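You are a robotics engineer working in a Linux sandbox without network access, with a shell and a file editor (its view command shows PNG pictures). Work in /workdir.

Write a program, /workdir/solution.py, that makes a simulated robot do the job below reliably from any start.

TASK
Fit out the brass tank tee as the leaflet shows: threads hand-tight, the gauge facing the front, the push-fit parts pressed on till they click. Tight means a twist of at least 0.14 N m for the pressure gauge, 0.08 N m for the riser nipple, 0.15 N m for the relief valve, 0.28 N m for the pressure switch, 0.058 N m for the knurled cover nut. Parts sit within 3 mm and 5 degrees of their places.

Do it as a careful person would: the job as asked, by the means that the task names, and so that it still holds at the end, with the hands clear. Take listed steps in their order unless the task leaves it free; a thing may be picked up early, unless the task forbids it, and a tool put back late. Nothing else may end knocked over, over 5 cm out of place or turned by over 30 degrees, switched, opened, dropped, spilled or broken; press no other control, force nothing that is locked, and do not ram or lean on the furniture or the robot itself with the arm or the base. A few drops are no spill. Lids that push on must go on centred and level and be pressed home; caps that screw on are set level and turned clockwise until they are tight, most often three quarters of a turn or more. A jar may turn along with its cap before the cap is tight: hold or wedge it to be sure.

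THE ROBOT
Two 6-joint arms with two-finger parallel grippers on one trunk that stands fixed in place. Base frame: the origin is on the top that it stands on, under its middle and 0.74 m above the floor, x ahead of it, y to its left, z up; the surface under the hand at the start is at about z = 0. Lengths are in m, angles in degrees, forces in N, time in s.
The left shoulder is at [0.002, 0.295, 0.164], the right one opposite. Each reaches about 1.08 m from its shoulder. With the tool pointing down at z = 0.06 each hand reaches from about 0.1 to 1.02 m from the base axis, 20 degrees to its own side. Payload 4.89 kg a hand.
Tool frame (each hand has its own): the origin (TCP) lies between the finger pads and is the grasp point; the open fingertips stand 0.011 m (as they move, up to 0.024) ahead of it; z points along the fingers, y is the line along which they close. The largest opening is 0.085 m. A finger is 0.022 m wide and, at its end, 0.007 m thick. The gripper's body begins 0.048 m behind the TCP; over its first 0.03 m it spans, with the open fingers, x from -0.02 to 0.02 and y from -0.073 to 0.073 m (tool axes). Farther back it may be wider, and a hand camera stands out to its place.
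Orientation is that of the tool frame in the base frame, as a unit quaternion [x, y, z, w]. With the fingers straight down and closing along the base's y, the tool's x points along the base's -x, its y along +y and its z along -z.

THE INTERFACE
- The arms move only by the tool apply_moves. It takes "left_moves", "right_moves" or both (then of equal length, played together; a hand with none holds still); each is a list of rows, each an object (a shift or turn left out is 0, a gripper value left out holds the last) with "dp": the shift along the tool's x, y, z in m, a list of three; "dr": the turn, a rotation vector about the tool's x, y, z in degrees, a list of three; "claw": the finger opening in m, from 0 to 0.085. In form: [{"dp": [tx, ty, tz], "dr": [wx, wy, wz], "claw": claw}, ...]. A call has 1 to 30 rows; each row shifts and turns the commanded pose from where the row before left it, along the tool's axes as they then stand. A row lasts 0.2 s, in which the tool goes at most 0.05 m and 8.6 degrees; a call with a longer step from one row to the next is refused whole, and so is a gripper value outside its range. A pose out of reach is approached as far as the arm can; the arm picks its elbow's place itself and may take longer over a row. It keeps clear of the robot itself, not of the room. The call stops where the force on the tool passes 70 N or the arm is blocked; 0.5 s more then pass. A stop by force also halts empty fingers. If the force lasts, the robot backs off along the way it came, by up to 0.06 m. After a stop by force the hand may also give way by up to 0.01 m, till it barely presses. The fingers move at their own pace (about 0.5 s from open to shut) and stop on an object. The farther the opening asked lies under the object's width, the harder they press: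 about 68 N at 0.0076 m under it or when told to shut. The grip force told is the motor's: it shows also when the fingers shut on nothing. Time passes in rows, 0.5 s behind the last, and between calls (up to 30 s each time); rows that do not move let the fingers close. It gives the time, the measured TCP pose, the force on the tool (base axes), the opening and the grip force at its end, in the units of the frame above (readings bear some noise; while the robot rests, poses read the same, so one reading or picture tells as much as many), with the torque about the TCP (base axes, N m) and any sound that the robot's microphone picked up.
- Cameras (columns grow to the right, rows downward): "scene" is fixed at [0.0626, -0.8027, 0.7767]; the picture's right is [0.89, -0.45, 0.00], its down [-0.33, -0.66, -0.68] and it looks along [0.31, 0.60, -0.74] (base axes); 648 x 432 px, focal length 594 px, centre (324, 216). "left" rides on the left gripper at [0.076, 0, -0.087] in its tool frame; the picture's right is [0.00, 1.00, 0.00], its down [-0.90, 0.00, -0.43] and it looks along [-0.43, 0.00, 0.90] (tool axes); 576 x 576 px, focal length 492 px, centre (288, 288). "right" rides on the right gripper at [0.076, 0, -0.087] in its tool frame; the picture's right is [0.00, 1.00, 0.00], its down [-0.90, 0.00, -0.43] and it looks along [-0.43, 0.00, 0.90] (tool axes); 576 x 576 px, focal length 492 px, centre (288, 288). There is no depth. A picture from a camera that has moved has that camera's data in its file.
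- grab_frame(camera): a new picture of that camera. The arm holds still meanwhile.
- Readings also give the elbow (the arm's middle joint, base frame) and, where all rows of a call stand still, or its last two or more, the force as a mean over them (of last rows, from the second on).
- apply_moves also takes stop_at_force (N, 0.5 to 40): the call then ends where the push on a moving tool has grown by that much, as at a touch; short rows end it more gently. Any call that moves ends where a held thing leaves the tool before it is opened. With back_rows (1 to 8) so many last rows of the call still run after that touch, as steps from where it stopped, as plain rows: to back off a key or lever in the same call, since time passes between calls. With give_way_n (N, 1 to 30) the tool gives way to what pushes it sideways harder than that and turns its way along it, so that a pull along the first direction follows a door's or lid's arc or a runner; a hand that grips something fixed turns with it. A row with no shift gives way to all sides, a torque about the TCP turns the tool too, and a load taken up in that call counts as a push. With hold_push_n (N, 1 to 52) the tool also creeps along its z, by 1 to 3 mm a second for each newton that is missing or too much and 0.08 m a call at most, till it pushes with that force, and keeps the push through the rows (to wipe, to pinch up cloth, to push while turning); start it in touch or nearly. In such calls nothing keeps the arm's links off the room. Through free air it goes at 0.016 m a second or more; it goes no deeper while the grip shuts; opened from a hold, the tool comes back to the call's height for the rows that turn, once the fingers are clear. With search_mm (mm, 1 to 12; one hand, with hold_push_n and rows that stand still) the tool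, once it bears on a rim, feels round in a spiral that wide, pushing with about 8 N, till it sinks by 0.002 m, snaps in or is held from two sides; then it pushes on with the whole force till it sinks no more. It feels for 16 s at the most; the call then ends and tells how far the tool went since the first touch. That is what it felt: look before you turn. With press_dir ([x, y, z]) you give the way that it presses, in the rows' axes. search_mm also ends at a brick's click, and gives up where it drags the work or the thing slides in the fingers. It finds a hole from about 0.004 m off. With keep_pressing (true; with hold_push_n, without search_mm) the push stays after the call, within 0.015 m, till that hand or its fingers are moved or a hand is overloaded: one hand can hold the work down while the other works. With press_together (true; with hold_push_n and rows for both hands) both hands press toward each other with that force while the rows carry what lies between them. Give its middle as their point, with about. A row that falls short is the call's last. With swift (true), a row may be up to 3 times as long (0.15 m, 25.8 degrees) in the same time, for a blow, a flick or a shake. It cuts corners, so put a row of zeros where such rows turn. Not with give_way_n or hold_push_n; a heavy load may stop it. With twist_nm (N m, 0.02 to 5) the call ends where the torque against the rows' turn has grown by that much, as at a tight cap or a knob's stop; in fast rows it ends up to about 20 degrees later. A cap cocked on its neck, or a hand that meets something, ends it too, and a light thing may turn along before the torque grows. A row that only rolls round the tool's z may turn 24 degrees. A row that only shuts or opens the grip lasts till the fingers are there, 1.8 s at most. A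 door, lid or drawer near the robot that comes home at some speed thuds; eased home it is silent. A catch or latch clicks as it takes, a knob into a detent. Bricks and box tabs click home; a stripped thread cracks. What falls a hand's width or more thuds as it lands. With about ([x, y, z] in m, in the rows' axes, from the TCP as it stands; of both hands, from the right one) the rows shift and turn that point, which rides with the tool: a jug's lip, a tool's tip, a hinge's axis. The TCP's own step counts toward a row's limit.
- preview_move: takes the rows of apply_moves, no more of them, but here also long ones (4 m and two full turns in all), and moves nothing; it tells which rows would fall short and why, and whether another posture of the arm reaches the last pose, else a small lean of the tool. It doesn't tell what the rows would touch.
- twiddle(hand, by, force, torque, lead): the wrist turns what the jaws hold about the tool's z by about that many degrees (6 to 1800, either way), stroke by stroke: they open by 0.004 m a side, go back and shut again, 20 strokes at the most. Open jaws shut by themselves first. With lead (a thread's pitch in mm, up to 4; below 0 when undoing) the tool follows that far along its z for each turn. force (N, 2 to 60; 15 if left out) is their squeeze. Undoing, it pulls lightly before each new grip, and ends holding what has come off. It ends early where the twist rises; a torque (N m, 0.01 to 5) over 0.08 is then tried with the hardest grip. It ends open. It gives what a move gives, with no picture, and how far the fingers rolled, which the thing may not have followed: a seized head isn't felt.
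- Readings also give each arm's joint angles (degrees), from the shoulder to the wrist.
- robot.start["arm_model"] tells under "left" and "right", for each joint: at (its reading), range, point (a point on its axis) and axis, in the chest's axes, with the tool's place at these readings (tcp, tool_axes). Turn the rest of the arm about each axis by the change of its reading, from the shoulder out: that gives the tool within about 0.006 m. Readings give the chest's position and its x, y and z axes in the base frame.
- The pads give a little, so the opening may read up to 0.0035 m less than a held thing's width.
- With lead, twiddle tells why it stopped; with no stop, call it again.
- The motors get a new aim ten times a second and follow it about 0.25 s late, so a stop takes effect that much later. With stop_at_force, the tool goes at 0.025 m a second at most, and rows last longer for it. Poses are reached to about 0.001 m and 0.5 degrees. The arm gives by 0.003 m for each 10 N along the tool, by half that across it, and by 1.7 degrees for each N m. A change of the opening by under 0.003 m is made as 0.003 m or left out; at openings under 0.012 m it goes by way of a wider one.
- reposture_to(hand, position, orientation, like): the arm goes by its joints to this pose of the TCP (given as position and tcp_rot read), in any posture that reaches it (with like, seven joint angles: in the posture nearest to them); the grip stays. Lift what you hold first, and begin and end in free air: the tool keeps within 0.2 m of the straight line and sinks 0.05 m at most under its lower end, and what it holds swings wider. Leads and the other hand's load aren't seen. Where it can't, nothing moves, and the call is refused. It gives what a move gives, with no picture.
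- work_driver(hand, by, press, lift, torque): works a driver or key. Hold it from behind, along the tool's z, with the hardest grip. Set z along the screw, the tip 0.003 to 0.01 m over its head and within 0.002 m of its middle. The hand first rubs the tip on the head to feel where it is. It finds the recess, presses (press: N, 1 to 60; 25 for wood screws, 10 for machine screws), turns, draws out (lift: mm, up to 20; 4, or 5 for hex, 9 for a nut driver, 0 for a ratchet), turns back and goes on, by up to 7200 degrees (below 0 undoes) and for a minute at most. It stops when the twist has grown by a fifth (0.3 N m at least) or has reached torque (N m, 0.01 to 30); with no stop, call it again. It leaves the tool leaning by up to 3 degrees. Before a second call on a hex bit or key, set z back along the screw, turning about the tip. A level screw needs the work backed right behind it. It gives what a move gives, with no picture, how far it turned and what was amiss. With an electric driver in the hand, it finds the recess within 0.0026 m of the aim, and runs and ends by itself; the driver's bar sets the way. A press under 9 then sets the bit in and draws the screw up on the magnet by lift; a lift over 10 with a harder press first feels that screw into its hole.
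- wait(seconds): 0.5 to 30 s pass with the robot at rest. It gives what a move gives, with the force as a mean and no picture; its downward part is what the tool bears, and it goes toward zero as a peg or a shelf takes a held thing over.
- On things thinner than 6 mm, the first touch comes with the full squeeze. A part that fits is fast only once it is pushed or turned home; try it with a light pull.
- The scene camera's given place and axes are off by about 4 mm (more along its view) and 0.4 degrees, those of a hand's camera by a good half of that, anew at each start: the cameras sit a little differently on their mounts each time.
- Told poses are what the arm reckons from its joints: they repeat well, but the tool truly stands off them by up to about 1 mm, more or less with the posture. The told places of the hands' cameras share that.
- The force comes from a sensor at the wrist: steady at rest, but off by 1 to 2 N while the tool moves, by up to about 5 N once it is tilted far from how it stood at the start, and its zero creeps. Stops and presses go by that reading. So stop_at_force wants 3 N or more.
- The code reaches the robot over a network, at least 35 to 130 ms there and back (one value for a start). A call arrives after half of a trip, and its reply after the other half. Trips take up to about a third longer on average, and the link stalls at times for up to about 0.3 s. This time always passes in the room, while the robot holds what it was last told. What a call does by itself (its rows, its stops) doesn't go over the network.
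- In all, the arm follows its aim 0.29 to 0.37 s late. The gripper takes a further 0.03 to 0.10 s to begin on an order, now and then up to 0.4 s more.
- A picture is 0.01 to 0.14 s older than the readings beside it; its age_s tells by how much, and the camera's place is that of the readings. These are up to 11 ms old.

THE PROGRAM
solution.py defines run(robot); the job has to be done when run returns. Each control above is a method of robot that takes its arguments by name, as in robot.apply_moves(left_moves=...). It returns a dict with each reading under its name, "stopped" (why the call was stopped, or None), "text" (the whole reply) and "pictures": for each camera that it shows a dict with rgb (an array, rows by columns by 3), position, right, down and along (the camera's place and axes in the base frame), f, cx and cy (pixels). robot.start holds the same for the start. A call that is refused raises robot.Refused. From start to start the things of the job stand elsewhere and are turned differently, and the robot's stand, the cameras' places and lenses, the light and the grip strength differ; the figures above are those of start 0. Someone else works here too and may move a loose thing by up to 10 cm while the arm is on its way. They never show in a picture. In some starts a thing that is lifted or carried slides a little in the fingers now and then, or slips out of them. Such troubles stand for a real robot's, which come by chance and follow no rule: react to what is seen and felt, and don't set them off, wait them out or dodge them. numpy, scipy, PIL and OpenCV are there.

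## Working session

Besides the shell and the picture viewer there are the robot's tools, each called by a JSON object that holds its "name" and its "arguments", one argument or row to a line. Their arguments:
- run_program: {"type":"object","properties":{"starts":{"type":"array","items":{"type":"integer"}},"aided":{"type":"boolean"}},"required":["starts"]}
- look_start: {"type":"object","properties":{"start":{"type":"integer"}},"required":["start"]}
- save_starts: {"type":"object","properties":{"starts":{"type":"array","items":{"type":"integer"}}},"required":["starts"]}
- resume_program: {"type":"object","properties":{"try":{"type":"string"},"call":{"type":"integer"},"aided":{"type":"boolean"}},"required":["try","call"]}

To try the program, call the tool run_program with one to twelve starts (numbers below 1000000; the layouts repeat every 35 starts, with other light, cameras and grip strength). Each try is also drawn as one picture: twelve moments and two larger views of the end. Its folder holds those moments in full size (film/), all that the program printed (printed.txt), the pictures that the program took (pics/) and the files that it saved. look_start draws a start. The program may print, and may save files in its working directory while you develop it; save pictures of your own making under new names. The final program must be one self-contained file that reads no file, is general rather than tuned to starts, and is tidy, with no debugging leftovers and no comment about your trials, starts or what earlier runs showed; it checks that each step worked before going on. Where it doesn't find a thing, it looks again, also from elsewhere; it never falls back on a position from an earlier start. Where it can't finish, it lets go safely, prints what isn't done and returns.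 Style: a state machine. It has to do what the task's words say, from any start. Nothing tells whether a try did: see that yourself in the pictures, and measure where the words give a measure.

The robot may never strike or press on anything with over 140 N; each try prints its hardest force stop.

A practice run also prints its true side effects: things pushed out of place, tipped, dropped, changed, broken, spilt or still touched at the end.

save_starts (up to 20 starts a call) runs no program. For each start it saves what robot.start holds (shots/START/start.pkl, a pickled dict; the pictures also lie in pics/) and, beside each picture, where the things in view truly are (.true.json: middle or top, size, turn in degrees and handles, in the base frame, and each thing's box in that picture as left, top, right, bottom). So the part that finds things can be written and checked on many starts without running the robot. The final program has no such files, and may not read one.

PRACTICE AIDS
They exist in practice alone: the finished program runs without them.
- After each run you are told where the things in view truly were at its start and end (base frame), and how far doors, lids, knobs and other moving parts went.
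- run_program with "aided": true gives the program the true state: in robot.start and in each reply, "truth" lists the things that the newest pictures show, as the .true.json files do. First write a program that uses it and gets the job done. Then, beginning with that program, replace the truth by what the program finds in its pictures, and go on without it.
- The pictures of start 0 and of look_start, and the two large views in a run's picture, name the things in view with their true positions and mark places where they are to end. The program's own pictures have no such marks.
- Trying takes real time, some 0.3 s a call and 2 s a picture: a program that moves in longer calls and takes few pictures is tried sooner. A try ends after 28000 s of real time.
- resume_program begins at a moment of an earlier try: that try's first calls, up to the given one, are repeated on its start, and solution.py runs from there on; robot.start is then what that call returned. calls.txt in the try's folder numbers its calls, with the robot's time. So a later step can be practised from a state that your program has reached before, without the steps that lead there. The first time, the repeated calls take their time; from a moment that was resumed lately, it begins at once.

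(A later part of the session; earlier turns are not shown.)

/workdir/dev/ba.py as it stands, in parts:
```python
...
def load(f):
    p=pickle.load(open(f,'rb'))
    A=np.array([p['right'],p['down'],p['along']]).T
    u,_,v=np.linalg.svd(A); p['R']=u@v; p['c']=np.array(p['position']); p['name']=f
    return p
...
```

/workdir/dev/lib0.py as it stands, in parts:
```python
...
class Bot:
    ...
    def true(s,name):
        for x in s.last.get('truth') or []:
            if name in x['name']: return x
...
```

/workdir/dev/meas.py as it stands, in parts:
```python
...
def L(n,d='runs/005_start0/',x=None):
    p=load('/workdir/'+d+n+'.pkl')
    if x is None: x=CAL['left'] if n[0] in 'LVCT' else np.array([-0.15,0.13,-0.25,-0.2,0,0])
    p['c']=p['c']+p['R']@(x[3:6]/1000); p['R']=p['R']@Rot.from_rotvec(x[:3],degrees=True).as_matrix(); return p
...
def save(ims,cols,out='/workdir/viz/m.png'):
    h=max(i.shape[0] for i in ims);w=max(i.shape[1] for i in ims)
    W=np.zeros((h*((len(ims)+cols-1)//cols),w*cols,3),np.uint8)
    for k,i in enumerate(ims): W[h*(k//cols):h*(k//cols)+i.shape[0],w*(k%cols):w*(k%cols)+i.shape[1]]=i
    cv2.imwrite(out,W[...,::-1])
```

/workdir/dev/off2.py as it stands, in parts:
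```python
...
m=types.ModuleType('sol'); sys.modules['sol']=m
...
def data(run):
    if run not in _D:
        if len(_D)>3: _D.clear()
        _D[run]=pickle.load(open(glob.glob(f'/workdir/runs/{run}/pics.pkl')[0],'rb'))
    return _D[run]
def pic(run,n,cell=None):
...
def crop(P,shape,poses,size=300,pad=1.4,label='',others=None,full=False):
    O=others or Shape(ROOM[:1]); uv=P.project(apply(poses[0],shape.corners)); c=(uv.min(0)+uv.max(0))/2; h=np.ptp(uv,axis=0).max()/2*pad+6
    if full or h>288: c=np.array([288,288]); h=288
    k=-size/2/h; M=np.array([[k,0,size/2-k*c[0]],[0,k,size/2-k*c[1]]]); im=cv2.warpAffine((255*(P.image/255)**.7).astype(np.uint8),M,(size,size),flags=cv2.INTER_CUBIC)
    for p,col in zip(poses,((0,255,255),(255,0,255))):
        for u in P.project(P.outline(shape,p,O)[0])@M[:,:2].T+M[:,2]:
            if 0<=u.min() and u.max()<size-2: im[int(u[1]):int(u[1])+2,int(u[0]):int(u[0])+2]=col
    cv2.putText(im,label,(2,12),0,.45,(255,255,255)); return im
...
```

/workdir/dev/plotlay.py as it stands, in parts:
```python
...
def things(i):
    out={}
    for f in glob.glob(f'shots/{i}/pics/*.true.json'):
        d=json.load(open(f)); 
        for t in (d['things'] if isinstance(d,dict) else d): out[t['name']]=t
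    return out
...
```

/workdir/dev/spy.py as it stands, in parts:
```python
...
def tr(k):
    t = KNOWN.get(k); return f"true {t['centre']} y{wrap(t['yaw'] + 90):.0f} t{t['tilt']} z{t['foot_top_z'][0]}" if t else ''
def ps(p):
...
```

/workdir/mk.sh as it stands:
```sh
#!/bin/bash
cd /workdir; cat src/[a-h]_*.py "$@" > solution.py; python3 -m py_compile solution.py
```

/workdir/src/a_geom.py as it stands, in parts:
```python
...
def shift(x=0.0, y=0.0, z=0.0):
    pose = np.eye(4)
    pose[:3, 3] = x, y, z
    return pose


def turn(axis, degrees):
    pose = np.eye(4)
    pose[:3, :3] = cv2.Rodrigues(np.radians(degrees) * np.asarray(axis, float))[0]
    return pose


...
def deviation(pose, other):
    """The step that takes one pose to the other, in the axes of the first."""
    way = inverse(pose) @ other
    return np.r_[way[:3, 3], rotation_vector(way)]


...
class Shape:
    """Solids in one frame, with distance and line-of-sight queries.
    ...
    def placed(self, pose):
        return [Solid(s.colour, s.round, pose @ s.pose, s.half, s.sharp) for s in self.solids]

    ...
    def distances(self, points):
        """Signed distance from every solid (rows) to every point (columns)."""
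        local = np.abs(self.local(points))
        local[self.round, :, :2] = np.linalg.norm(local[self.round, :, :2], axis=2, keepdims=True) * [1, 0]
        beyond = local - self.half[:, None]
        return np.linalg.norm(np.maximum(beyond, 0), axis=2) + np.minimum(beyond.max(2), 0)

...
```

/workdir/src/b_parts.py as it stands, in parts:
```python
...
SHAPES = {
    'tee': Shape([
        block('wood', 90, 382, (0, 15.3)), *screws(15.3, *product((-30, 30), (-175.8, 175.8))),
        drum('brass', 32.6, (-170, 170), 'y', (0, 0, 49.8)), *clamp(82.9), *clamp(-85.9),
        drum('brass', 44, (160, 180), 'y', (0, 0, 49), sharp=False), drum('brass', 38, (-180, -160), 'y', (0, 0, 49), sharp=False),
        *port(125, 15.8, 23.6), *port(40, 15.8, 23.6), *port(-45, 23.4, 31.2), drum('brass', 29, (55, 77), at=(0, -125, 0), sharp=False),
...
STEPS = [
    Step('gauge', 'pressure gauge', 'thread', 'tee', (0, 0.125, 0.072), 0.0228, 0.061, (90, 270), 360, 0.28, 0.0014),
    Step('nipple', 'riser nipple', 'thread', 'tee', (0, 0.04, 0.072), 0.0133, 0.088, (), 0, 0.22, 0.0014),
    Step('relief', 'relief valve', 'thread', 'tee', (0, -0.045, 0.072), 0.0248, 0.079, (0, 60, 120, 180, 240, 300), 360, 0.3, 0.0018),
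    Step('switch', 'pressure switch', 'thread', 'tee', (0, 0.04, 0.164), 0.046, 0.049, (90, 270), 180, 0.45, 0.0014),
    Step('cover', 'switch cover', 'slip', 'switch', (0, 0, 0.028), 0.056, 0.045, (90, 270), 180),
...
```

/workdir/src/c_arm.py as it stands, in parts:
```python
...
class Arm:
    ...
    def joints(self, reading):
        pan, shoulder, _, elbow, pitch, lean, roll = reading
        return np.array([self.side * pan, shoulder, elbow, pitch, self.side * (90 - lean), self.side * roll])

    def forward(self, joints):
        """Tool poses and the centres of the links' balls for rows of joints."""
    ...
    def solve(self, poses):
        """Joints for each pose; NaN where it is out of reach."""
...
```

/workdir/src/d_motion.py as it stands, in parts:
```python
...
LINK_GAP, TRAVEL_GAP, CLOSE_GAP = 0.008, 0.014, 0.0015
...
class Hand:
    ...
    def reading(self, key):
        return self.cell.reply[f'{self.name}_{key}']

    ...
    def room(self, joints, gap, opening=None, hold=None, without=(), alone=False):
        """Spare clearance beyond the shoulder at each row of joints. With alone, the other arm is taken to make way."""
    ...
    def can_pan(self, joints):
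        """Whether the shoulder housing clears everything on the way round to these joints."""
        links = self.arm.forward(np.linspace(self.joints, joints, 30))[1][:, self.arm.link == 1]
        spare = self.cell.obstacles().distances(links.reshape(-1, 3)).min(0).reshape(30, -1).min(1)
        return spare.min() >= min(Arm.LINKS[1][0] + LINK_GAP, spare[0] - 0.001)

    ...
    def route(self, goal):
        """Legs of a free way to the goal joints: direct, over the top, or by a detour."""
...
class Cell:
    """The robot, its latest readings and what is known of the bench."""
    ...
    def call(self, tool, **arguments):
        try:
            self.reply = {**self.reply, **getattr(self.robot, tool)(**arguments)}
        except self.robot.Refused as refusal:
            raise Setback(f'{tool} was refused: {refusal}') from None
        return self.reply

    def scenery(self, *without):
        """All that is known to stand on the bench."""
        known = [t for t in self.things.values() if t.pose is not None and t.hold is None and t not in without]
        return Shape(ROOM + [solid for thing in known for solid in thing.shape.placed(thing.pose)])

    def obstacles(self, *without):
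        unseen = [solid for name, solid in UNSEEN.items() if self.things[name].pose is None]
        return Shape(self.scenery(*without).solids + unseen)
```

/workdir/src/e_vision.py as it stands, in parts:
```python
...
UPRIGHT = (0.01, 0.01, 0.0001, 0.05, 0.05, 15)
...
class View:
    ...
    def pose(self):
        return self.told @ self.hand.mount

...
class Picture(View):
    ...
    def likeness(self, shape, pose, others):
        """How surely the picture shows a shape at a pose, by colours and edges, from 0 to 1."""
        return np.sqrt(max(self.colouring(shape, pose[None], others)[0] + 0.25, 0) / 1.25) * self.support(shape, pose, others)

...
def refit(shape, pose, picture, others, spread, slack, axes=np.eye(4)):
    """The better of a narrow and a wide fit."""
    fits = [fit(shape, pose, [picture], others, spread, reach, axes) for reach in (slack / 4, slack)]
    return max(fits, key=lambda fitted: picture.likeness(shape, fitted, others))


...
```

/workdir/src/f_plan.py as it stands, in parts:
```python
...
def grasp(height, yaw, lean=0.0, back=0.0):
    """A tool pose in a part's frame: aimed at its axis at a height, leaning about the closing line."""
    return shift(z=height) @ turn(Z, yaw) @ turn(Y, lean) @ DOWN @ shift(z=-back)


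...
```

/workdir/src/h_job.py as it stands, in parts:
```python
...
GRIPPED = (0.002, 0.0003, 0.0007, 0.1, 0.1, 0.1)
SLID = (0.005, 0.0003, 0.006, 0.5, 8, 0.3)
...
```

```bash
cd /workdir; cat dev/off2.py; cat dev/rnd.py; grep -h " B " runs/025_start36/log.txt | head -3; ls shots | wc -l; ls shots | tr '\n' ' '; ls dev
```

```text
"""Offline access to the pictures of a spied run."""
import os; os.environ['OMP_NUM_THREADS']='1'; os.environ['OPENBLAS_NUM_THREADS']='1'
import sys,pickle,glob,types,time
m=types.ModuleType('sol'); sys.modules['sol']=m
for f in sorted(glob.glob('/workdir/src/[a-h]_*.py')): exec(compile(open(f).read(),f,'exec'),m.__dict__)
globals().update({k:v for k,v in m.__dict__.items() if not k.startswith('__')})
cv2.setNumThreads(1); np.set_printoptions(precision=3,suppress=True,linewidth=180)
from meas import save
_D={}
def data(run):
    if run not in _D:
        if len(_D)>3: _D.clear()
        _D[run]=pickle.load(open(glob.glob(f'/workdir/runs/{run}/pics.pkl')[0],'rb'))
    return _D[run]
def pic(run,n,cell=None):
    d=data(run); p=d['pics'][n]; fresh=cell is None
    cell=cell or Cell(types.SimpleNamespace(start=d['start'])); cell.reply=p['reply']
    if fresh:
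        for h,M in zip(cell.hands,p['mounts']): h.mount=M
        for k,(a,b) in p['things'].items(): cell.things[k].pose,cell.things[k].hold=a,b
    hand=next(h for h in cell.hands if h.name==p['hand'])
    P=Picture(hand,{**p['pic'],'rgb':cv2.imdecode(p['pic']['rgb'],1)[...,::-1]}); P.meta=p; P.tool=hand.measured
    return cell,P
def pose_of(P,name):
    t=P.hand.cell.things[name]; return t.pose if t.hold is None else P.tool@t.hold
def crop(P,shape,poses,size=300,pad=1.4,label='',others=None,full=False):
    O=others or Shape(ROOM[:1]); uv=P.project(apply(poses[0],shape.corners)); c=(uv.min(0)+uv.max(0))/2; h=np.ptp(uv,axis=0).max()/2*pad+6
    if full or h>288: c=np.array([288,288]); h=288
    k=-size/2/h; M=np.array([[k,0,size/2-k*c[0]],[0,k,size/2-k*c[1]]]); im=cv2.warpAffine((255*(P.image/255)**.7).astype(np.uint8),M,(size,size),flags=cv2.INTER_CUBIC)
    for p,col in zip(poses,((0,255,255),(255,0,255))):
        for u in P.project(P.outline(shape,p,O)[0])@M[:,:2].T+M[:,2]:
            if 0<=u.min() and u.max()<size-2: im[int(u[1]):int(u[1])+2,int(u[0]):int(u[0])+2]=col
    cv2.putText(im,label,(2,12),0,.45,(255,255,255)); return im
if __name__=='__main__':
    size,cols=int(sys.argv[1]),int(sys.argv[2]); ims=[]
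    for a in sys.argv[3:]:
        if 'start' in a: run=a; continue
        n,*k=a.split(':'); cell,P=pic(run,int(n)); name=k[0].replace('_',' ') if k and k[0] else P.meta['state'][1]; t=cell.things[name]; O=cell.scenery(t); p=pose_of(P,name)
        if p is None: ims.append(crop(P,t.shape,[shift(z=-5)],size,label=a,full=True)); continue
        if 'r' in k[1:]: p=refit(t.shape,p,P,O,UPRIGHT if p[2,2]>.99 else TIPPED,.006)
        ims.append(crop(P,t.shape,[p],size,label=f"{a} {P.meta['state'] and P.meta['state'][0]} {P.likeness(t.shape,p,O):.2f}",others=O,full='f' in k[1:]))
    save(ims,cols)
from off2 import *
import re
def rounds(run):
    return {m[1]:eval(m[2]) for m in re.finditer(r'ROUND (.*?) (\[.*\])',open(f'/workdir/runs/{run}/log.txt').read())}
def true_tee(run):
    p=data(run)['pics'][-1]['things']['tee'][0]; return shift(.3165+.05*round((p[0,3]-.3165)/.05),.05*round(p[1,3]/.05))
def true_pose(run,name,n=-1):
    T=true_tee(run); last=data(run)['pics'][n]; k=last['known']
    if name=='tee': return T
    if name in RACKS: return T@shift(.03,.29 if 'left' in name else -.29)
    for r,(c,slots) in RACKS.items():
        if name in slots: return true_pose(run,r)@slots[name]
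    if name=='valve': return last['things']['valve'][0]
    return shift(*k[name]['centre'][:2])@turn(Z,k[name]['yaw']+90)
if __name__=='__main__':
    size=int(sys.argv[1]); ims=[]
    for a in sys.argv[2:]:
        if 'start' in a: run=a; continue
        name=a.replace('_',' ')
        for n in (rounds(run)[name]*2)[:6]:
            cell,P=pic(run,n); t=cell.things[name]; O=cell.scenery(t); p=true_pose(run,name)
            ims.append(crop(P,t.shape,[p],size,pad=1.15,label=f'{a} {n} {P.support(t.shape,p,O):.2f}',others=O))
    save(ims,6); print("ok")
CYCLE 1 B [-0.6  0.7] h8 7.7 [-0.6, -1.6, 7.0] probe False -9.6 lift free 16.8
CYCLE 3 B [ 0.5 -0.1] h8 3.8 [3.9, -4.5, 6.6] probe True -3.1 lift free 15.8
CYCLE 5 B [0.4 0.1] h8 4.0 [1.3, -3.2, 7.6] probe True -0.1 lift free 16.1
35
0 1 10 11 12 13 14 15 16 17 18 19 2 20 21 22 23 24 25 26 27 28 29 3 30 31 32 33 34 4 5 6 7 8 9 aid.py
ba.py
cal0.pkl
capture.py
circ.py
col.py
det.py
dims.py
e1.py
e2.py
e3.py
e4.py
e5.py
e6.py
e7.py
e8.py
ev.py
exp_catch.py
fake.py
g1.py
inhand.py
lib0.py
m1.py
m2.py
m3.py
meas.py
mont.py
off.py
off2.py
opt.py
opt2.py
ov.py
plotlay.py
rnd.py
round.py
short.py
show.py
spy.py
tab.py
trust.py
```

```bash
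cd /workdir; grep -n "blocked" runs/024_start108/log.txt | cut -c1-260; cat > dev/t1.py <<'EOF'
from off2 import *
d=data('024_start108'); cell,P=pic('024_start108',24); h=cell.hands[1]; a=h.arm
print(a.foot,a.shoulder_offset,a.elbow_offset,a.wrist_offset,a.upper,a.fore,a.wrist,a.tool)
for k,t in cell.things.items(): print(k, None if t.pose is None else t.pose[:3,3])
for n in range(24,28):
    p=d['pics'][n]; print(n,p['hand'],p['reply']['right_position'],a.joints(p['reply']['right_joint angles']))
EOF
cd dev; python t1.py; grep -n "" ../runs/024_start108/calls.txt | sed -n '95,110p' | cut -c1-220
```

```text
59:    . r {} p[0.2217, -0.6283, 0.2685] r100.0 F[0.5, -2.0, -0.9] M-0.03 w0.0488 the arm was blocked (upper arm on someth ['stops so far: 1']
60:    . r {} p[0.2231, -0.6323, 0.2643] r100.9 F[0.3, -0.2, 0.8] M-0.02 w0.0488 the arm was blocked (upper arm on someth ['stops so far: 2']
[ 0.06   -0.4199  0.1642] 0.13803859999999998 0.006962059999999959 0.13405069999999997 0.4250572020286048 0.3920351128898363 0.09993095000000005 0.24207167999999998
tee [ 0.2652 -0.0991  0.    ]
left rack [0.2951 0.192  0.    ]
right rack [ 0.2966 -0.3894 -0.    ]
leaflet [ 0.5588 -0.2202  0.    ]
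gauge [0.2157 0.1897 0.0346]
nipple [0.2951 0.192  0.006 ]
relief [0.3751 0.1919 0.029 ]
switch [ 0.2464 -0.389   0.02  ]
cover [ 0.3639 -0.5582 -0.    ]
nut [ 0.2943 -0.5672 -0.    ]
valve [0.4294 0.0578 0.0169]
pipe [ 0.3611 -0.3899  0.006 ]
cap [0.2725 0.3016 0.    ]
24 right [0.2158, 0.1891, 0.0959] [ 63.4  25.5  96.9 122.5   0.  -25.9]
25 left [0.4188, -0.5081, 0.3571] [-35.2 -20.2 105.   84.9   0.2  -0.2]
26 left [0.4188, -0.5082, 0.3571] [-35.2 -20.2 105.   84.9   0.2  -0.2]
27 right [0.337, -0.4697, 0.1602] [-37.2 -24.3 134.5 100.5  -1.4  -7.1]
95:95 251.6 s grab_frame
96:96 254.1 s apply_moves
97:97 254.2 s grab_frame
98:98 261.5 s apply_moves
99:99 265.1 s apply_moves
100:100 265.1 s grab_frame
101:101 271.1 s apply_moves
102:102 273.6 s apply_moves
103:103 275.4 s apply_moves
104:104 275.4 s grab_frame
105:105 288.0 s apply_moves
106:106 303.7 s apply_moves
107:107 306.1 s apply_moves
108:108 310.4 s apply_moves
109:109 318.1 s apply_moves
110:110 323.5 s apply_moves
```

```bash
cd /workdir; cat > dev/t1.py <<'EOF'
from off2 import *
d=data('024_start108'); cell,P=pic('024_start108',27); h=cell.hands[1]; a=h.arm
for pan in range(-30,-130,-10):
    j=np.array([pan,-20,120,100,0,0.]); L=a.forward(j)[1][0]
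    print(pan,[round(cell.obstacles().distances(L[a.link==k])[1:].min()*1000) for k in (1,2)], h.can_pan(j))
for n in range(27,36):
    p=d['pics'][n]; print(n,p['hand'],p['reply']['t'],p['reply']['right_position'],a.joints(p['reply']['right_joint angles']))
EOF
cd dev; python t1.py; sed -n 50,62p ../runs/024_start108/log.txt | cut -c1-150
```

```text
-30 [119, 181] True
-40 [119, 175] True
-50 [110, 156] True
-60 [88, 140] True
-70 [71, 127] True
-80 [64, 119] False
-90 [69, 117] False
-100 [85, 121] False
-110 [107, 131] False
-120 [119, 146] False
27 right 212.8 [0.337, -0.4697, 0.1602] [-37.2 -24.3 134.5 100.5  -1.4  -7.1]
28 right 222.5 [0.2887, -0.1918, 0.363] [  18.   -21.8  103.1   71.7    3.  -161.9]
29 left 227.6 [0.2887, -0.1918, 0.363] [  17.9  -21.8  103.1   71.7    3.  -161.9]
30 right 231.7 [0.3927, -0.5526, 0.4146] [ -38.1  -22.7  100.1   83.6   -7.8 -128.4]
31 left 236.8 [0.3927, -0.5524, 0.4145] [ -38.   -22.7  100.1   83.6   -7.9 -128.4]
32 left 244.0 [0.3927, -0.5524, 0.4145] [ -38.   -22.7  100.1   83.6   -7.9 -128.4]
33 right 247.4 [0.3687, -0.4802, 0.1532] [ -42.7  -22.9  135.7  106.2    7.5 -133.2]
34 left 251.6 [0.3687, -0.4803, 0.1533] [ -42.7  -22.9  135.7  106.2    7.4 -133.2]
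35 left 254.1 [0.3687, -0.4803, 0.1533] [ -42.7  -22.9  135.7  106.2    7.4 -133.2]
    fit 24 L0.25 s0.46 [ 0.3  0.3 -0. ] [ 0.   0.  -0.2] [216.  190.   34.6] y-0.9 up[0. 0. 1.] true [0.216, 0.191, 0.067] y0 t0 z0.029
SETBACK pick the gauge is no longer where it was true [0.216, 0.191, 0.067] y0 t0 z0.029
recover gauge right t=185 real=269
find gauge None t=188 real=271
    see gauge 25 ['0.26 [421  59]'] 0.8s
    see gauge 26 ['0.28 [ 342 -469]'] 1.1s
    see gauge 32 ['0.31 [ 374 -443]'] 0.5s
    see gauge 36 ['0.32 [-85 119]'] 0.3s
    see gauge 39 ['0.33 [ 136 -704]', '0.28 [ 373 -446]'] 0.2s
    . r {} p[0.2217, -0.6283, 0.2685] r100.0 F[0.5, -2.0, -0.9] M-0.03 w0.0488 the arm was blocked (upper arm on someth ['stops so far: 1']
    . r {} p[0.2231, -0.6323, 0.2643] r100.9 F[0.3, -0.2, 0.8] M-0.02 w0.0488 the arm was blocked (upper arm on someth ['stops so far: 2']
    . r {} p[0.2375, -0.6402, 0.189] r92.8 F[-0.7, -0.7, 1.5] M0.01 w0.0488  ['stops so far: 2']
    . l {} p[0.4609, -0.0109, 0.3636] r-59.3 F[1.1, 0.0, -0.1] M-0.04 w0.0851  ['stops so far: 2']
```

```bash
cd /workdir; cat > dev/t1.py <<'EOF'
from off2 import *
d=data('024_start108'); cell,P=pic('024_start108',27); h=cell.hands[1]; a=h.arm
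for n in range(38,44):
    p=d['pics'][n]; j=a.joints(p['reply']['right_joint angles']); L=a.forward(j)[1][0]
    print(n,p['hand'],p['reply']['t'],p['reply']['right_position'],j,[round(cell.obstacles().distances(L[a.link==k])[1:].min()*1000) for k in (1,2)])
EOF
cd dev; python t1.py; grep -rl "upper arm" ../runs/*/log.txt ../runs/*/printed.txt
```

```text
38 right 329.9 [0.223, -0.5494, 0.3624] [-66.  -39.6 112.3  68.3  -9.  114.5] [77, 133]
39 left 335.1 [0.223, -0.5495, 0.3624] [-65.9 -39.6 112.3  68.3  -9.  114.4] [77, 133]
40 right 340.5 [0.2375, -0.6402, 0.189] [-57.7 -25.3 135.9 109.5 -24.9  92.8] [92, 145]
41 left 344.9 [0.2374, -0.6403, 0.1891] [-57.7 -25.3 135.9 109.5 -24.9  92.7] [92, 145]
42 right 354.3 [0.3816, -0.4135, 0.3631] [ -30.8  -26.7  106.9   75.     8.6 -121.1] [119, 179]
43 left 359.0 [0.3816, -0.4135, 0.363] [ -30.8  -26.7  106.9   75.     8.6 -121. ] [119, 179]
../runs/024_start108/log.txt
```

```bash
cd /workdir; cat > dev/t1.py <<'EOF'
from off2 import *
d=data('024_start108'); cell,P=pic('024_start108',39); h=cell.hands[1]; a=h.arm
j0=a.joints(d['pics'][39]['reply']['right_joint angles']); j1=a.joints(d['pics'][40]['reply']['right_joint angles'])
print(d['pics'][39]['reply']['left_position'], cell.hands[0].joints)
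for leg in h.route(j1):
    T,L=a.forward(leg)
    for j,t,l in zip(leg,T,L): print(j,t[:3,3],[round(cell.obstacles().distances(l[a.link==k])[1:].min()*1000) for k in (1,2,3)])
print({k:(v['centre'],v['yaw'],v['tilt']) for k,v in d['pics'][38]['known'].items() if k in('switch','leaflet','pipe')})
print({k:(v['centre'],v['yaw'],v['tilt']) for k,v in d['pics'][-1]['known'].items() if k in('switch','leaflet','pipe')})
print([(n,p['known']['switch']['centre']) for n,p in enumerate(d['pics']) if 'switch' in p['known'] and n%4==0])
EOF
cd dev; python t1.py
```

```text
[0.4934, 0.137, 0.297] [ -6.   -4.7 105.9 104.2 -24.9  83.3]
[-64.7286 -37.5571 115.6714  74.1857 -11.2714 111.3143] [ 0.2272 -0.5709  0.3382] [79, 135, 162]
[-63.5571 -35.5143 119.0429  80.0714 -13.5429 108.2286] [ 0.2309 -0.5898  0.3134] [81, 137, 173]
[-62.3857 -33.4714 122.4143  85.9571 -15.8143 105.1429] [ 0.234  -0.6056  0.2882] [83, 139, 185]
[-61.2143 -31.4286 125.7857  91.8429 -18.0857 102.0571] [ 0.2363 -0.6185  0.2628] [85, 140, 197]
[-60.0429 -29.3857 129.1571  97.7286 -20.3571  98.9714] [ 0.2378 -0.6286  0.2377] [88, 142, 210]
[-58.8714 -27.3429 132.5286 103.6143 -22.6286  95.8857] [ 0.2382 -0.6358  0.213 ] [90, 144, 223]
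[-57.7 -25.3 135.9 109.5 -24.9  92.8] [ 0.2373 -0.6403  0.1891] [92, 145, 235]
{'switch': ([0.246, -0.39, 0.064], -90.0, 0), 'pipe': ([0.361, -0.39, 0.061], -90.0, 0), 'leaflet': ([0.571, -0.216, 0.133], -72.0, 0)}
{'switch': ([0.248, -0.39, 0.064], -89.0, 0), 'pipe': ([0.361, -0.39, 0.061], -90.0, 0), 'leaflet': ([0.571, -0.216, 0.133], -72.0, 0)}
[(4, [0.246, -0.39, 0.064]), (8, [0.246, -0.39, 0.064]), (12, [0.246, -0.39, 0.064]), (16, [0.246, -0.39, 0.064]), (20, [0.246, -0.39, 0.064]), (24, [0.246, -0.39, 0.064]), (28, [0.246, -0.39, 0.064]), (32, [0.246, -0.39, 0.064]), (36, [0.246, -0.39, 0.064]), (40, [0.248, -0.39, 0.064]), (44, [0.248, -0.39, 0.064]), (48, [0.248, -0.39, 0.064]), (52, [0.248, -0.39, 0.064]), (56, [0.248, -0.39, 0.064]), (60, [0.248, -0.39, 0.064]), (64, [0.248, -0.39, 0.064]), (68, [0.248, -0.39, 0.064]), (72, [0.248, -0.39, 0.064]), (76, [0.248, -0.39, 0.064]), (80, [0.248, -0.39, 0.064]), (84, [0.248, -0.39, 0.064]), (88, [0.248, -0.39, 0.064]), (92, [0.248, -0.39, 0.064]), (96, [0.248, -0.39, 0.064])]
```

```bash
cd /workdir; cat > dev/t1.py <<'EOF'
from off2 import *
import json
for s in range(35):
    st=pickle.load(open(f'/workdir/shots/{s}/start.pkl','rb')); cell=Cell(types.SimpleNamespace(start=st)); l,r=cell.hands
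    T={t['name']:t for f in glob.glob(f'/workdir/shots/{s}/pics/*.true.json') for t in (lambda j: j if isinstance(j,list) else j.get('things',[]))(json.load(open(f)))}
    c=T.get('pressure switch'); c=c and (c.get('centre') or c.get('middle'))
    if not c: print(s,'?',r.joints[:2]); continue
    sw=Shape(SHAPES['switch'].placed(shift(c[0],c[1],.02)))
    def sp(pan): return sw.distances(r.arm.forward(np.r_[pan,r.joints[1:]])[1][0][r.arm.link==1]).min()*1000
    print(s,c[:2],r.arm.foot[:2].round(3),'pan %.0f sh %.0f'%tuple(r.joints[:2]),'now %.0f'%sp(r.joints[0]),'min to 0: %.0f'%min(map(sp,np.linspace(r.joints[0],0,40))),'| left pan %.0f'%l.joints[0])
EOF
cd dev; python t1.py
```

```text
0 [0.296, -0.49] [ 0.06 -0.42] pan -27 sh -21 now 230 min to 0: 230 | left pan -25
1 [0.296, -0.34] [ 0.06 -0.42] pan -6 sh -3 now 227 min to 0: 227 | left pan -11
2 [0.246, -0.39] [ 0.06 -0.42] pan 4 sh 4 now 195 min to 0: 192 | left pan -14
3 [0.246, -0.39] [ 0.06 -0.42] pan 154 sh -77 now 211 min to 0: 192 | left pan -23
4 [0.296, -0.44] [ 0.06 -0.42] pan -87 sh 7 now 99 min to 0: 99 | left pan -40
5 [0.246, -0.49] [ 0.06 -0.42] pan -27 sh -16 now 191 min to 0: 191 | left pan -40
6 [0.296, -0.49] [ 0.06 -0.42] pan -72 sh 8 now 146 min to 0: 146 | left pan -29
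7 [0.296, -0.34] [ 0.06 -0.42] pan 2 sh -7 now 239 min to 0: 237 | left pan -3
8 [0.246, -0.39] [ 0.06 -0.42] pan 4 sh 2 now 195 min to 0: 192 | left pan -6
9 [0.296, -0.39] [ 0.06 -0.42] pan -17 sh -1 now 212 min to 0: 212 | left pan -29
10 [0.296, -0.44] [ 0.06 -0.42] pan -68 sh 8 now 130 min to 0: 130 | left pan -32
11 [0.296, -0.34] [ 0.06 -0.42] pan 1 sh -8 now 238 min to 0: 238 | left pan -10
12 [0.296, -0.39] [ 0.06 -0.42] pan -7 sh 3 now 229 min to 0: 229 | left pan -23
13 [0.296, -0.44] [ 0.06 -0.42] pan -18 sh -19 now 223 min to 0: 223 | left pan -28
14 [0.246, -0.49] [ 0.06 -0.42] pan -27 sh -22 now 191 min to 0: 191 | left pan -29
15 [0.296, -0.34] [ 0.06 -0.42] pan 2 sh -8 now 238 min to 0: 237 | left pan -12
16 [0.296, -0.44] [ 0.06 -0.42] pan -66 sh 7 now 133 min to 0: 133 | left pan -38
17 [0.296, -0.34] [ 0.06 -0.42] pan 1 sh 9 now 238 min to 0: 237 | left pan -1
18 [0.246, -0.49] [ 0.06 -0.42] pan -16 sh -12 now 198 min to 0: 198 | left pan -25
19 [0.296, -0.44] [ 0.06 -0.42] pan -28 sh -21 now 207 min to 0: 207 | left pan -29
20 [0.246, -0.39] [ 0.06 -0.42] pan -26 sh -22 now 156 min to 0: 156 | left pan -39
21 [0.296, -0.34] [ 0.06 -0.42] pan 13 sh 4 now 246 min to 0: 238 | left pan 9
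22 [0.296, -0.34] [ 0.06 -0.42] pan -6 sh 16 now 227 min to 0: 227 | left pan -7
23 [0.296, -0.39] [ 0.06 -0.42] pan 4 sh -5 now 240 min to 0: 238 | left pan -8
24 [0.296, -0.44] [ 0.06 -0.42] pan -73 sh -9 now 121 min to 0: 121 | left pan -38
25 [0.296, -0.34] [ 0.06 -0.42] pan 11 sh 2 now 245 min to 0: 237 | left pan -7
26 [0.246, -0.39] [ 0.06 -0.42] pan 19 sh 10 now 205 min to 0: 192 | left pan -1
27 ? [-86.9   1.7]
28 ? [-48.7 -14.7]
29 [0.296, -0.44] [ 0.06 -0.42] pan -26 sh 5 now 212 min to 0: 212 | left pan -25
30 [0.246, -0.39] [ 0.06 -0.42] pan -35 sh -10 now 141 min to 0: 141 | left pan -27
31 [0.246, -0.39] [ 0.06 -0.42] pan -19 sh -11 now 169 min to 0: 169 | left pan -29
32 [0.296, -0.44] [ 0.06 -0.42] pan -9 sh -0 now 233 min to 0: 233 | left pan -24
33 [0.296, -0.34] [ 0.06 -0.42] pan 23 sh 0 now 252 min to 0: 238 | left pan 1
34 [0.296, -0.34] [ 0.06 -0.42] pan -16 sh -9 now 201 min to 0: 201 | left pan -17
```

```bash
cd /workdir; cat > dev/t1.py <<'EOF'
from off2 import *
for s in range(35):
    st=pickle.load(open(f'/workdir/shots/{s}/start.pkl','rb')); cell=Cell(types.SimpleNamespace(start=st))
    for h in cell.hands:
        j=h.arm.solve(h.measured)[0]
        if not np.abs(j-h.joints).max()<2: print(s,h.name,h.reading('position'),h.reading('joint angles'),h.joints,j,h.reading('elbow'))
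for r in sorted(glob.glob('/workdir/runs/024_*')):
    st=data(r.split('/')[-1])['start']; s=int(r.split('start')[-1]); o=pickle.load(open(f'/workdir/shots/{s%35}/start.pkl','rb'))
    print(s,st['right_joint angles'],o['right_joint angles'],st['left_position'],o['left_position'])
EOF
cd dev; python t1.py
```

```text
3 right [0.1792, -0.6269, 0.3913] [154.1, -77.1, 0.0, 94.4, 17.3, 90.0, 154.1] [154.1 -77.1  94.4  17.3   0.  154.1] [-94.1768 -39.282  108.3359  69.1682   0.0083 -94.1768] [0.43, -0.607, 0.2592]
108 [-12.8, -13.7, 0.0, 107.3, 93.6, 90.0, -12.8] [154.1, -77.1, 0.0, 94.4, 17.3, 90.0, 154.1] [0.4658, 0.0898, 0.3871] [0.4628, 0.106, 0.3709]
144 [-86.9, 6.7, 0.0, 94.0, 100.6, 90.0, -86.8] [-86.8, 6.7, 0.0, 94.0, 100.7, 90.0, -86.9] [0.5616, 0.0004, 0.322] [0.3869, -0.0332, 0.3549]
180 [-94.6, 0.7, 0.0, 89.3, 90.0, 90.0, -94.5] [-27.3, -16.5, 0.0, 100.8, 84.2, 90.0, -27.3] [0.4687, -0.0753, 0.3937] [0.3872, -0.0305, 0.3476]
216 [-71.6, 6.8, 0.0, 87.3, 94.0, 90.0, -71.6] [-71.9, 7.6, 0.0, 85.7, 93.2, 90.0, -71.9] [0.3872, -0.0336, 0.3376] [0.5607, -0.015, 0.3107]
252 [-2.3, -11.1, 0.0, 94.5, 83.4, 90.0, -2.3] [2.3, -7.0, 0.0, 102.7, 95.7, 90.0, 2.3] [0.5369, 0.1639, 0.3852] [0.6487, 0.252, 0.2881]
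36 [-11.3, -6.2, 0.0, 103.9, 97.8, 90.2, -11.4] [-5.5, -2.8, 0.0, 94.7, 91.9, 90.0, -5.5] [0.5366, 0.1649, 0.3666] [0.5272, 0.1915, 0.3197]
48 [-90.3, -17.4, 0.0, 106.4, 89.0, 90.0, -90.3] [-17.9, -18.9, 0.0, 109.4, 90.6, 90.1, -17.9] [0.56, 0.026, 0.3463] [0.5612, 0.003, 0.3087]
72 [-2.6, -2.9, 0.0, 88.2, 85.3, 90.0, -2.6] [3.9, 4.2, 0.0, 91.8, 96.0, 90.0, 3.9] [0.5488, 0.1177, 0.2997] [0.5366, 0.1652, 0.3729]
```

```bash
cd /workdir; cat > dev/exp_post.py <<'EOF'

def run(robot):
    cell = Cell(robot); hand = cell.hands[1]; arm = hand.arm
    print(hand.joints)
    for j in [(-50, -20, 105, 85, 0, 0), (-35, -20, 105, 85, 0, 0), (0, -20, 105, 85, 0, 0), (60, -40, 100, 60, 0, 60), (100, -40, 100, 60, 0, 100), (154, -40, 100, 60, 0, 154)]:
        pose = arm.forward(np.array(j, float))[0][0]
        like = [arm.side * j[0], j[1], 0, j[2], j[3], 90 - arm.side * j[4], arm.side * j[5]]
        try:
            r = cell.call('reposture_to', hand='right', position=pose[:3, 3].tolist(), orientation=Rotation.from_matrix(pose[:3, :3]).as_quat().tolist(), like=[float(a) for a in like])
            print(j, pose[:3, 3].round(3), 'OK', hand.joints, r['text'][:300]); break
        except Setback as e:
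            print(j, pose[:3, 3].round(3), e)
EOF
./mk.sh dev/exp_post.py
```

```text
(no output)
```

{"name": "run_program", "arguments": {
  "starts": [3],
  "aided": true
}}

```text
start 3: the program ran to its end; ended at 6 s after 1 calls; force stops 0; side effects: none; picture: runs/026_start3/film.png
truly, at the start (base frame, m): switch cover middle [0.364, -0.559, 0.026], turned 104.0 degrees; pressure gauge middle [0.216, 0.19, 0.067], turned -90.0 degrees; relief valve middle [0.373, 0.19, 0.067], turned -90.0 degrees; riser nipple middle [0.296, 0.19, 0.057], turned -90.0 degrees; pressure switch middle [0.246, -0.39, 0.064], turned -90.0 degrees; knurled cover nut middle [0.294, -0.568, 0.008], turned -20.0 degrees; push-fit ball valve middle [0.428, 0.099, 0.019], turned 14.0 degrees; blue pipe stub middle [0.361, -0.39, 0.061], turned -90.0 degrees; push-fit end cap middle [0.274, 0.302, 0.016], turned -54.0 degrees; leaflet middle [0.571, -0.216, 0.133], turned -72.0 degrees
truly, at the end (base frame, m): switch cover middle [0.364, -0.559, 0.026], turned 104.0 degrees; pressure gauge middle [0.216, 0.19, 0.067], turned -90.0 degrees; relief valve middle [0.373, 0.19, 0.067], turned -90.0 degrees; riser nipple middle [0.296, 0.19, 0.057], turned -90.0 degrees; knurled cover nut middle [0.294, -0.568, 0.008], turned -20.0 degrees; push-fit ball valve middle [0.428, 0.099, 0.019], turned 14.0 degrees; push-fit end cap middle [0.274, 0.302, 0.016], turned -54.0 degrees; leaflet middle [0.571, -0.216, 0.133], turned -72.0 degrees
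[154.1 -77.1  94.4  17.3   0.  154.1]
(-50, -20, 105, 85, 0, 0) [ 0.384 -0.598  0.356] OK [-5.000e+01 -2.000e+01  1.049e+02  8.490e+01  0.000e+00  1.000e-01] t: 5.9
left_position: [0.463, 0.1059, 0.3706]
left_tcp_rot: [-0.001, 1.0, 0.0, 0.0]
left_ft_force: [0.5, 0.0, 0.4]
left_moment: [0.0, 0.07, 0.0]
left_grip_width: 0.0852
left_grasp_force: 0.1
left_joint angles: [22.7, 0.2, 0.0, 86.3, 86.5, 90.0, 22.8]
left_elbow: [0.0591, 0.4132, 0.589]
right_positio
```

```bash
cd /workdir; cat > dev/t1.py <<'EOF'
from off2 import *
d=data('024_start72'); cell,P=pic('024_start72',66+2); t=cell.things['valve']
t.pose=[p['things']['valve'][0] for p in d['pics'] if p['things']['valve'][0] is not None][0]; print(t.pose)
step=STEPS[6]; up=t.pose[2,:3]; level=np.degrees(np.arctan2(up[1],up[0])); print(level)
for k,v in cell.things.items(): print(k, None if v.pose is None else v.pose[:3,3])
for hand in cell.hands:
  for yaw in (level,level+180):
    for lean in (35,45,55,65,75,-35,-45,-55,-65,-75):
        g=grasp(.066,yaw,lean,.01); T=t.pose@g
        if T[2,2]>-.4: continue
        j=hand.arm.solve(np.array([T,T@shift(z=-.085),shift(z=.085)@T]))
        print(hand.name,round(yaw),lean,j[0].round(),(hand.room(j,CLOSE_GAP,.06,None,[t],True)*1000).round(),hand.can_pan(j[0]) if not np.isnan(j[0,0]) else '')
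EOF
cd dev; python t1.py; python off2.py 500 2 024_start72 66:valve:f 68:valve:f
```

```text
[[ 0.9587  0.2113 -0.1906  0.1365]
 [-0.1846 -0.0477 -0.9817  0.0754]
 [-0.2165  0.9763 -0.0067  0.0172]
 [ 0.      0.      0.      1.    ]]
102.50359290083455
tee [ 0.267  -0.1001 -0.    ]
left rack [0.2925 0.1906 0.    ]
right rack [ 0.2961 -0.3873 -0.    ]
leaflet [ 0.5901 -0.0774  0.    ]
gauge [0.2673 0.0249 0.072 ]
nipple [ 0.2671 -0.0601  0.072 ]
relief [ 0.2669 -0.1451  0.072 ]
switch [ 0.2671 -0.0601  0.164 ]
cover [ 0.2671 -0.0601  0.192 ]
nut [ 0.2671 -0.0601  0.246 ]
valve [0.1365 0.0754 0.0172]
pipe [ 0.3606 -0.3876  0.006 ]
cap [0.2926 0.3076 0.    ]
left 103 35 [ -75.   36.   97.   81.   21. -165.] [-29.   3. -14.] True
left 103 45 [ -74.   30.  104.   92.   19. -160.] [-33.  -6. -14.] True
left 103 55 [ -72.   24.  111.  103.   16. -156.] [-38. -13. -14.] True
left 103 65 [ -70.   19.  118.  114.   13. -152.] [-42. -17. -13.] True
left 103 75 [ -68.   14.  125.  126.    8. -148.] [-40. -15. -12.] True
left 283 -35 [-75.  36.  97.  81.  21.  15.] [-29.   3. -14.] True
left 283 -45 [-74.  30. 104.  92.  19.  20.] [-33.  -6. -14.] True
left 283 -55 [-72.  24. 111. 103.  16.  24.] [-38. -13. -14.] True
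left 283 -65 [-70.  19. 118. 114.  13.  28.] [-42. -17. -13.] True
left 283 -75 [-68.  14. 125. 126.   8.  32.] [-40. -15. -12.] True
right 103 35 [nan nan nan nan nan nan] [-1000. -1000. -1000.] 
right 103 45 [nan nan nan nan nan nan] [-1000. -1000. -1000.] 
right 103 55 [nan nan nan nan nan nan] [-1000. -1000. -1000.] 
right 103 65 [ 58.  13. 150. 187.   9. -19.] [-42. -17. -13.] True
right 103 75 [ 61.   9. 144. 168.   5. -18.] [-40. -15. -12.] True
right 283 -35 [nan nan nan nan nan nan] [-1000. -1000. -1000.] 
right 283 -45 [nan nan nan nan nan nan] [-1000. -1000. -1000.] 
right 283 -55 [nan nan nan nan nan nan] [-1000. -1000. -1000.] 
right 283 -65 [ 58.  13. 150. 187.   9. 161.] [-42. -17. -13.] True
right 283 -75 [ 61.   9. 144. 168.   5. 162.] [-40. -15. -12.] True
```

```bash
cd /workdir; cat > dev/t1.py <<'EOF'
from off2 import *
import re
ims=[]
for f in sorted(glob.glob('/workdir/runs/02[345]_*/log.txt')):
    run=f.split('/')[-2]; m=re.search(r'located leaflet (\d+) ',open(f).read())
    if not m: continue
    d=data(run); n=int(m[1]); last=d['pics'][-1]; p=last['things']['leaflet'][0]; k=last['known'].get('leaflet')
    if p is None or not k: continue
    T=shift(*k['centre'][:2])@turn(Z,k['yaw']+90)@shift(-.0105); dv=deviation(T,p)
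    cell,P=pic(run,n); t=cell.things['leaflet']; O=cell.scenery(t)
    print(run,n,(dv[:2]*1000).round(),dv[5].round(1),'L %.2f true %.2f'%(P.likeness(t.shape,p,O),P.likeness(t.shape,refit(t.shape,T,P,O,UPRIGHT,.004),O)))
    if abs(dv[0])>.007 and len(ims)<4: ims.append(crop(P,t.shape,[p,T],500,label=run,others=O,full=True))
save(ims,2)
EOF
cd dev; python t1.py
```

```text
023_start0 12 [29. -4.] -0.7 L 0.39 true 0.64
023_start1 15 [10.  3.] -2.6 L 0.23 true 0.50
023_start21 4 [26.  0.] -0.3 L 0.39 true 0.68
023_start48 5 [29. -8.] 0.4 L 0.13 true 0.48
024_start108 4 [-2. -0.] -0.3 L 0.60 true 0.60
024_start144 6 [-1.  2.] 0.1 L 0.60 true 0.60
024_start180 11 [1. 2.] -0.4 L 0.58 true 0.58
024_start216 5 [-10.   3.] 0.1 L 0.60 true 0.56
024_start252 5 [2. 4.] 0.4 L 0.62 true 0.62
024_start36 14 [-12.  -3.] -0.2 L 0.64 true 0.51
024_start48 4 [ 2. -1.] 0.5 L 0.65 true 0.65
024_start72 4 [-2. -5.] 0.5 L 0.65 true 0.61
025_start36 12 [9. 5.] -0.1 L 0.52 true 0.25
025_start48 4 [3. 2.] 0.1 L 0.64 true 0.64
025_start72 4 [-2. -5.] 0.5 L 0.66 true 0.60
```

```bash
cd /workdir; cat > dev/t1.py <<'EOF'
from off2 import *
for f in sorted(glob.glob('/workdir/runs/02[45]_*/pics.pkl')):
    run=f.split('/')[-2]; d=data(run)
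    for n,p in enumerate(d['pics']):
        if not p['state'] or p['state'][0]!='carry': continue
        cell,P=pic(run,n); name=p['state'][1]; t=cell.things[name]; O=cell.scenery(); held=P.tool@t.hold; k=p['known'][name]; out=[]
        for dz,spread,slack in ((0,GRIPPED,.003),(.004,GRIPPED,.003),(.008,GRIPPED,.003),(0,SLID,.008),(.006,SLID,.008)):
            q=refit(t.shape,shift(z=-dz)@held,P,O,np.add(spread,[0,0,0,0,0,8*t.shape.sided]),slack,P.tool)
            out.append('%.2f z%+.1f'%(P.likeness(t.shape,q,O),(q[2,3]-k['foot_top_z'][0])*1000))
        print(run[2:].replace('_start','/'),name,'slid %.0f t%d'%((held[2,3]-k['foot_top_z'][0])*1000,k['tilt']),' | '.join(out))
EOF
cd dev; python t1.py
```

```text
4/108 gauge slid 6 t1 0.31 z+5.5 | 0.33 z+1.8 | 0.31 z-1.6 | 0.33 z+5.1 | 0.34 z+1.2
4/252 gauge slid 1 t1 0.36 z+0.8 | 0.40 z-2.8 | 0.36 z-5.6 | 0.37 z+0.6 | 0.43 z-4.1
4/252 nipple slid 1 t0 0.74 z+1.0 | 0.55 z-3.3 | 0.58 z-7.4 | 0.74 z+2.1 | 0.55 z-1.5
4/252 relief slid 1 t0 0.53 z+0.1 | 0.45 z-3.1 | 0.26 z-7.2 | 0.52 z-0.1 | 0.52 z-0.2
4/252 switch slid 2 t0 0.38 z+1.4 | 0.20 z-0.4 | 0.13 z-6.3 | 0.40 z+1.0 | 0.28 z+0.0
4/36 gauge slid -0 t0 0.40 z+0.1 | 0.44 z-4.2 | 0.32 z-8.0 | 0.42 z+0.5 | 0.43 z-4.1
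4/36 gauge slid 1 t0 0.41 z+0.9 | 0.44 z-3.5 | 0.30 z-7.1 | 0.42 z+1.0 | 0.42 z+1.0
4/36 nipple slid 1 t0 0.64 z+1.4 | 0.52 z-2.4 | 0.53 z-6.9 | 0.70 z+2.8 | 0.70 z+2.6
4/36 relief slid 1 t0 0.51 z+0.3 | 0.42 z-3.1 | 0.26 z-7.4 | 0.53 z-0.5 | 0.53 z-0.7
4/36 switch slid 5 t0 0.26 z+3.9 | 0.49 z+0.3 | 0.24 z-2.7 | 0.48 z+0.2 | 0.48 z+0.1
4/36 cover slid 1 t0 0.60 z-0.8 | 0.60 z-1.0 | 0.28 z-6.2 | 0.62 z-0.9 | 0.62 z-0.9
4/72 gauge slid 1 t0 0.38 z+0.4 | 0.34 z-3.1 | 0.28 z-7.2 | 0.38 z+0.3 | 0.38 z+0.3
4/72 gauge slid 2 t0 0.38 z+2.0 | 0.33 z-2.3 | 0.28 z-6.3 | 0.38 z+2.7 | 0.38 z-3.6
4/72 nipple slid -0 t0 0.73 z+0.2 | 0.57 z-3.6 | 0.59 z-8.0 | 0.76 z+2.0 | 0.60 z+0.4
4/72 relief slid 1 t0 0.54 z+0.7 | 0.43 z-2.7 | 0.25 z-7.1 | 0.58 z-0.2 | 0.57 z-0.2
4/72 relief slid 10 t1 0.32 z+10.0 | 0.41 z+6.0 | 0.51 z+2.3 | 0.56 z+0.7 | 0.57 z+0.3
4/72 switch slid 1 t0 0.33 z+0.8 | 0.19 z-3.0 | 0.05 z-7.1 | 0.38 z+0.7 | 0.23 z-0.4
4/72 cover slid 0 t0 0.56 z-0.1 | 0.45 z-1.9 | 0.27 z-7.8 | 0.58 z-1.0 | 0.58 z-1.0
4/72 cover slid -0 t0 0.70 z-0.8 | 0.38 z-4.5 | 0.29 z-8.1 | 0.75 z-0.7 | 0.75 z-0.7
4/72 nut slid 2 t0 0.61 z+1.3 | 0.60 z-2.0 | 0.52 z-6.6 | 0.63 z+0.7 | 0.63 z+0.4
4/72 nut slid -0 t0 0.54 z-0.5 | 0.50 z-3.5 | 0.23 z-8.0 | 0.57 z-1.2 | 0.31 z+13.3
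5/36 gauge slid 0 t0 0.43 z+0.0 | 0.44 z-3.7 | 0.37 z-7.0 | 0.43 z-0.1 | 0.46 z-4.7
5/48 gauge slid 2 t0 0.37 z+0.9 | 0.41 z-2.6 | 0.35 z-6.2 | 0.38 z+0.7 | 0.40 z-3.3
5/72 relief slid -0 t0 0.57 z-0.5 | 0.47 z-3.6 | 0.27 z-8.2 | 0.63 z-1.3 | 0.63 z-1.3
```

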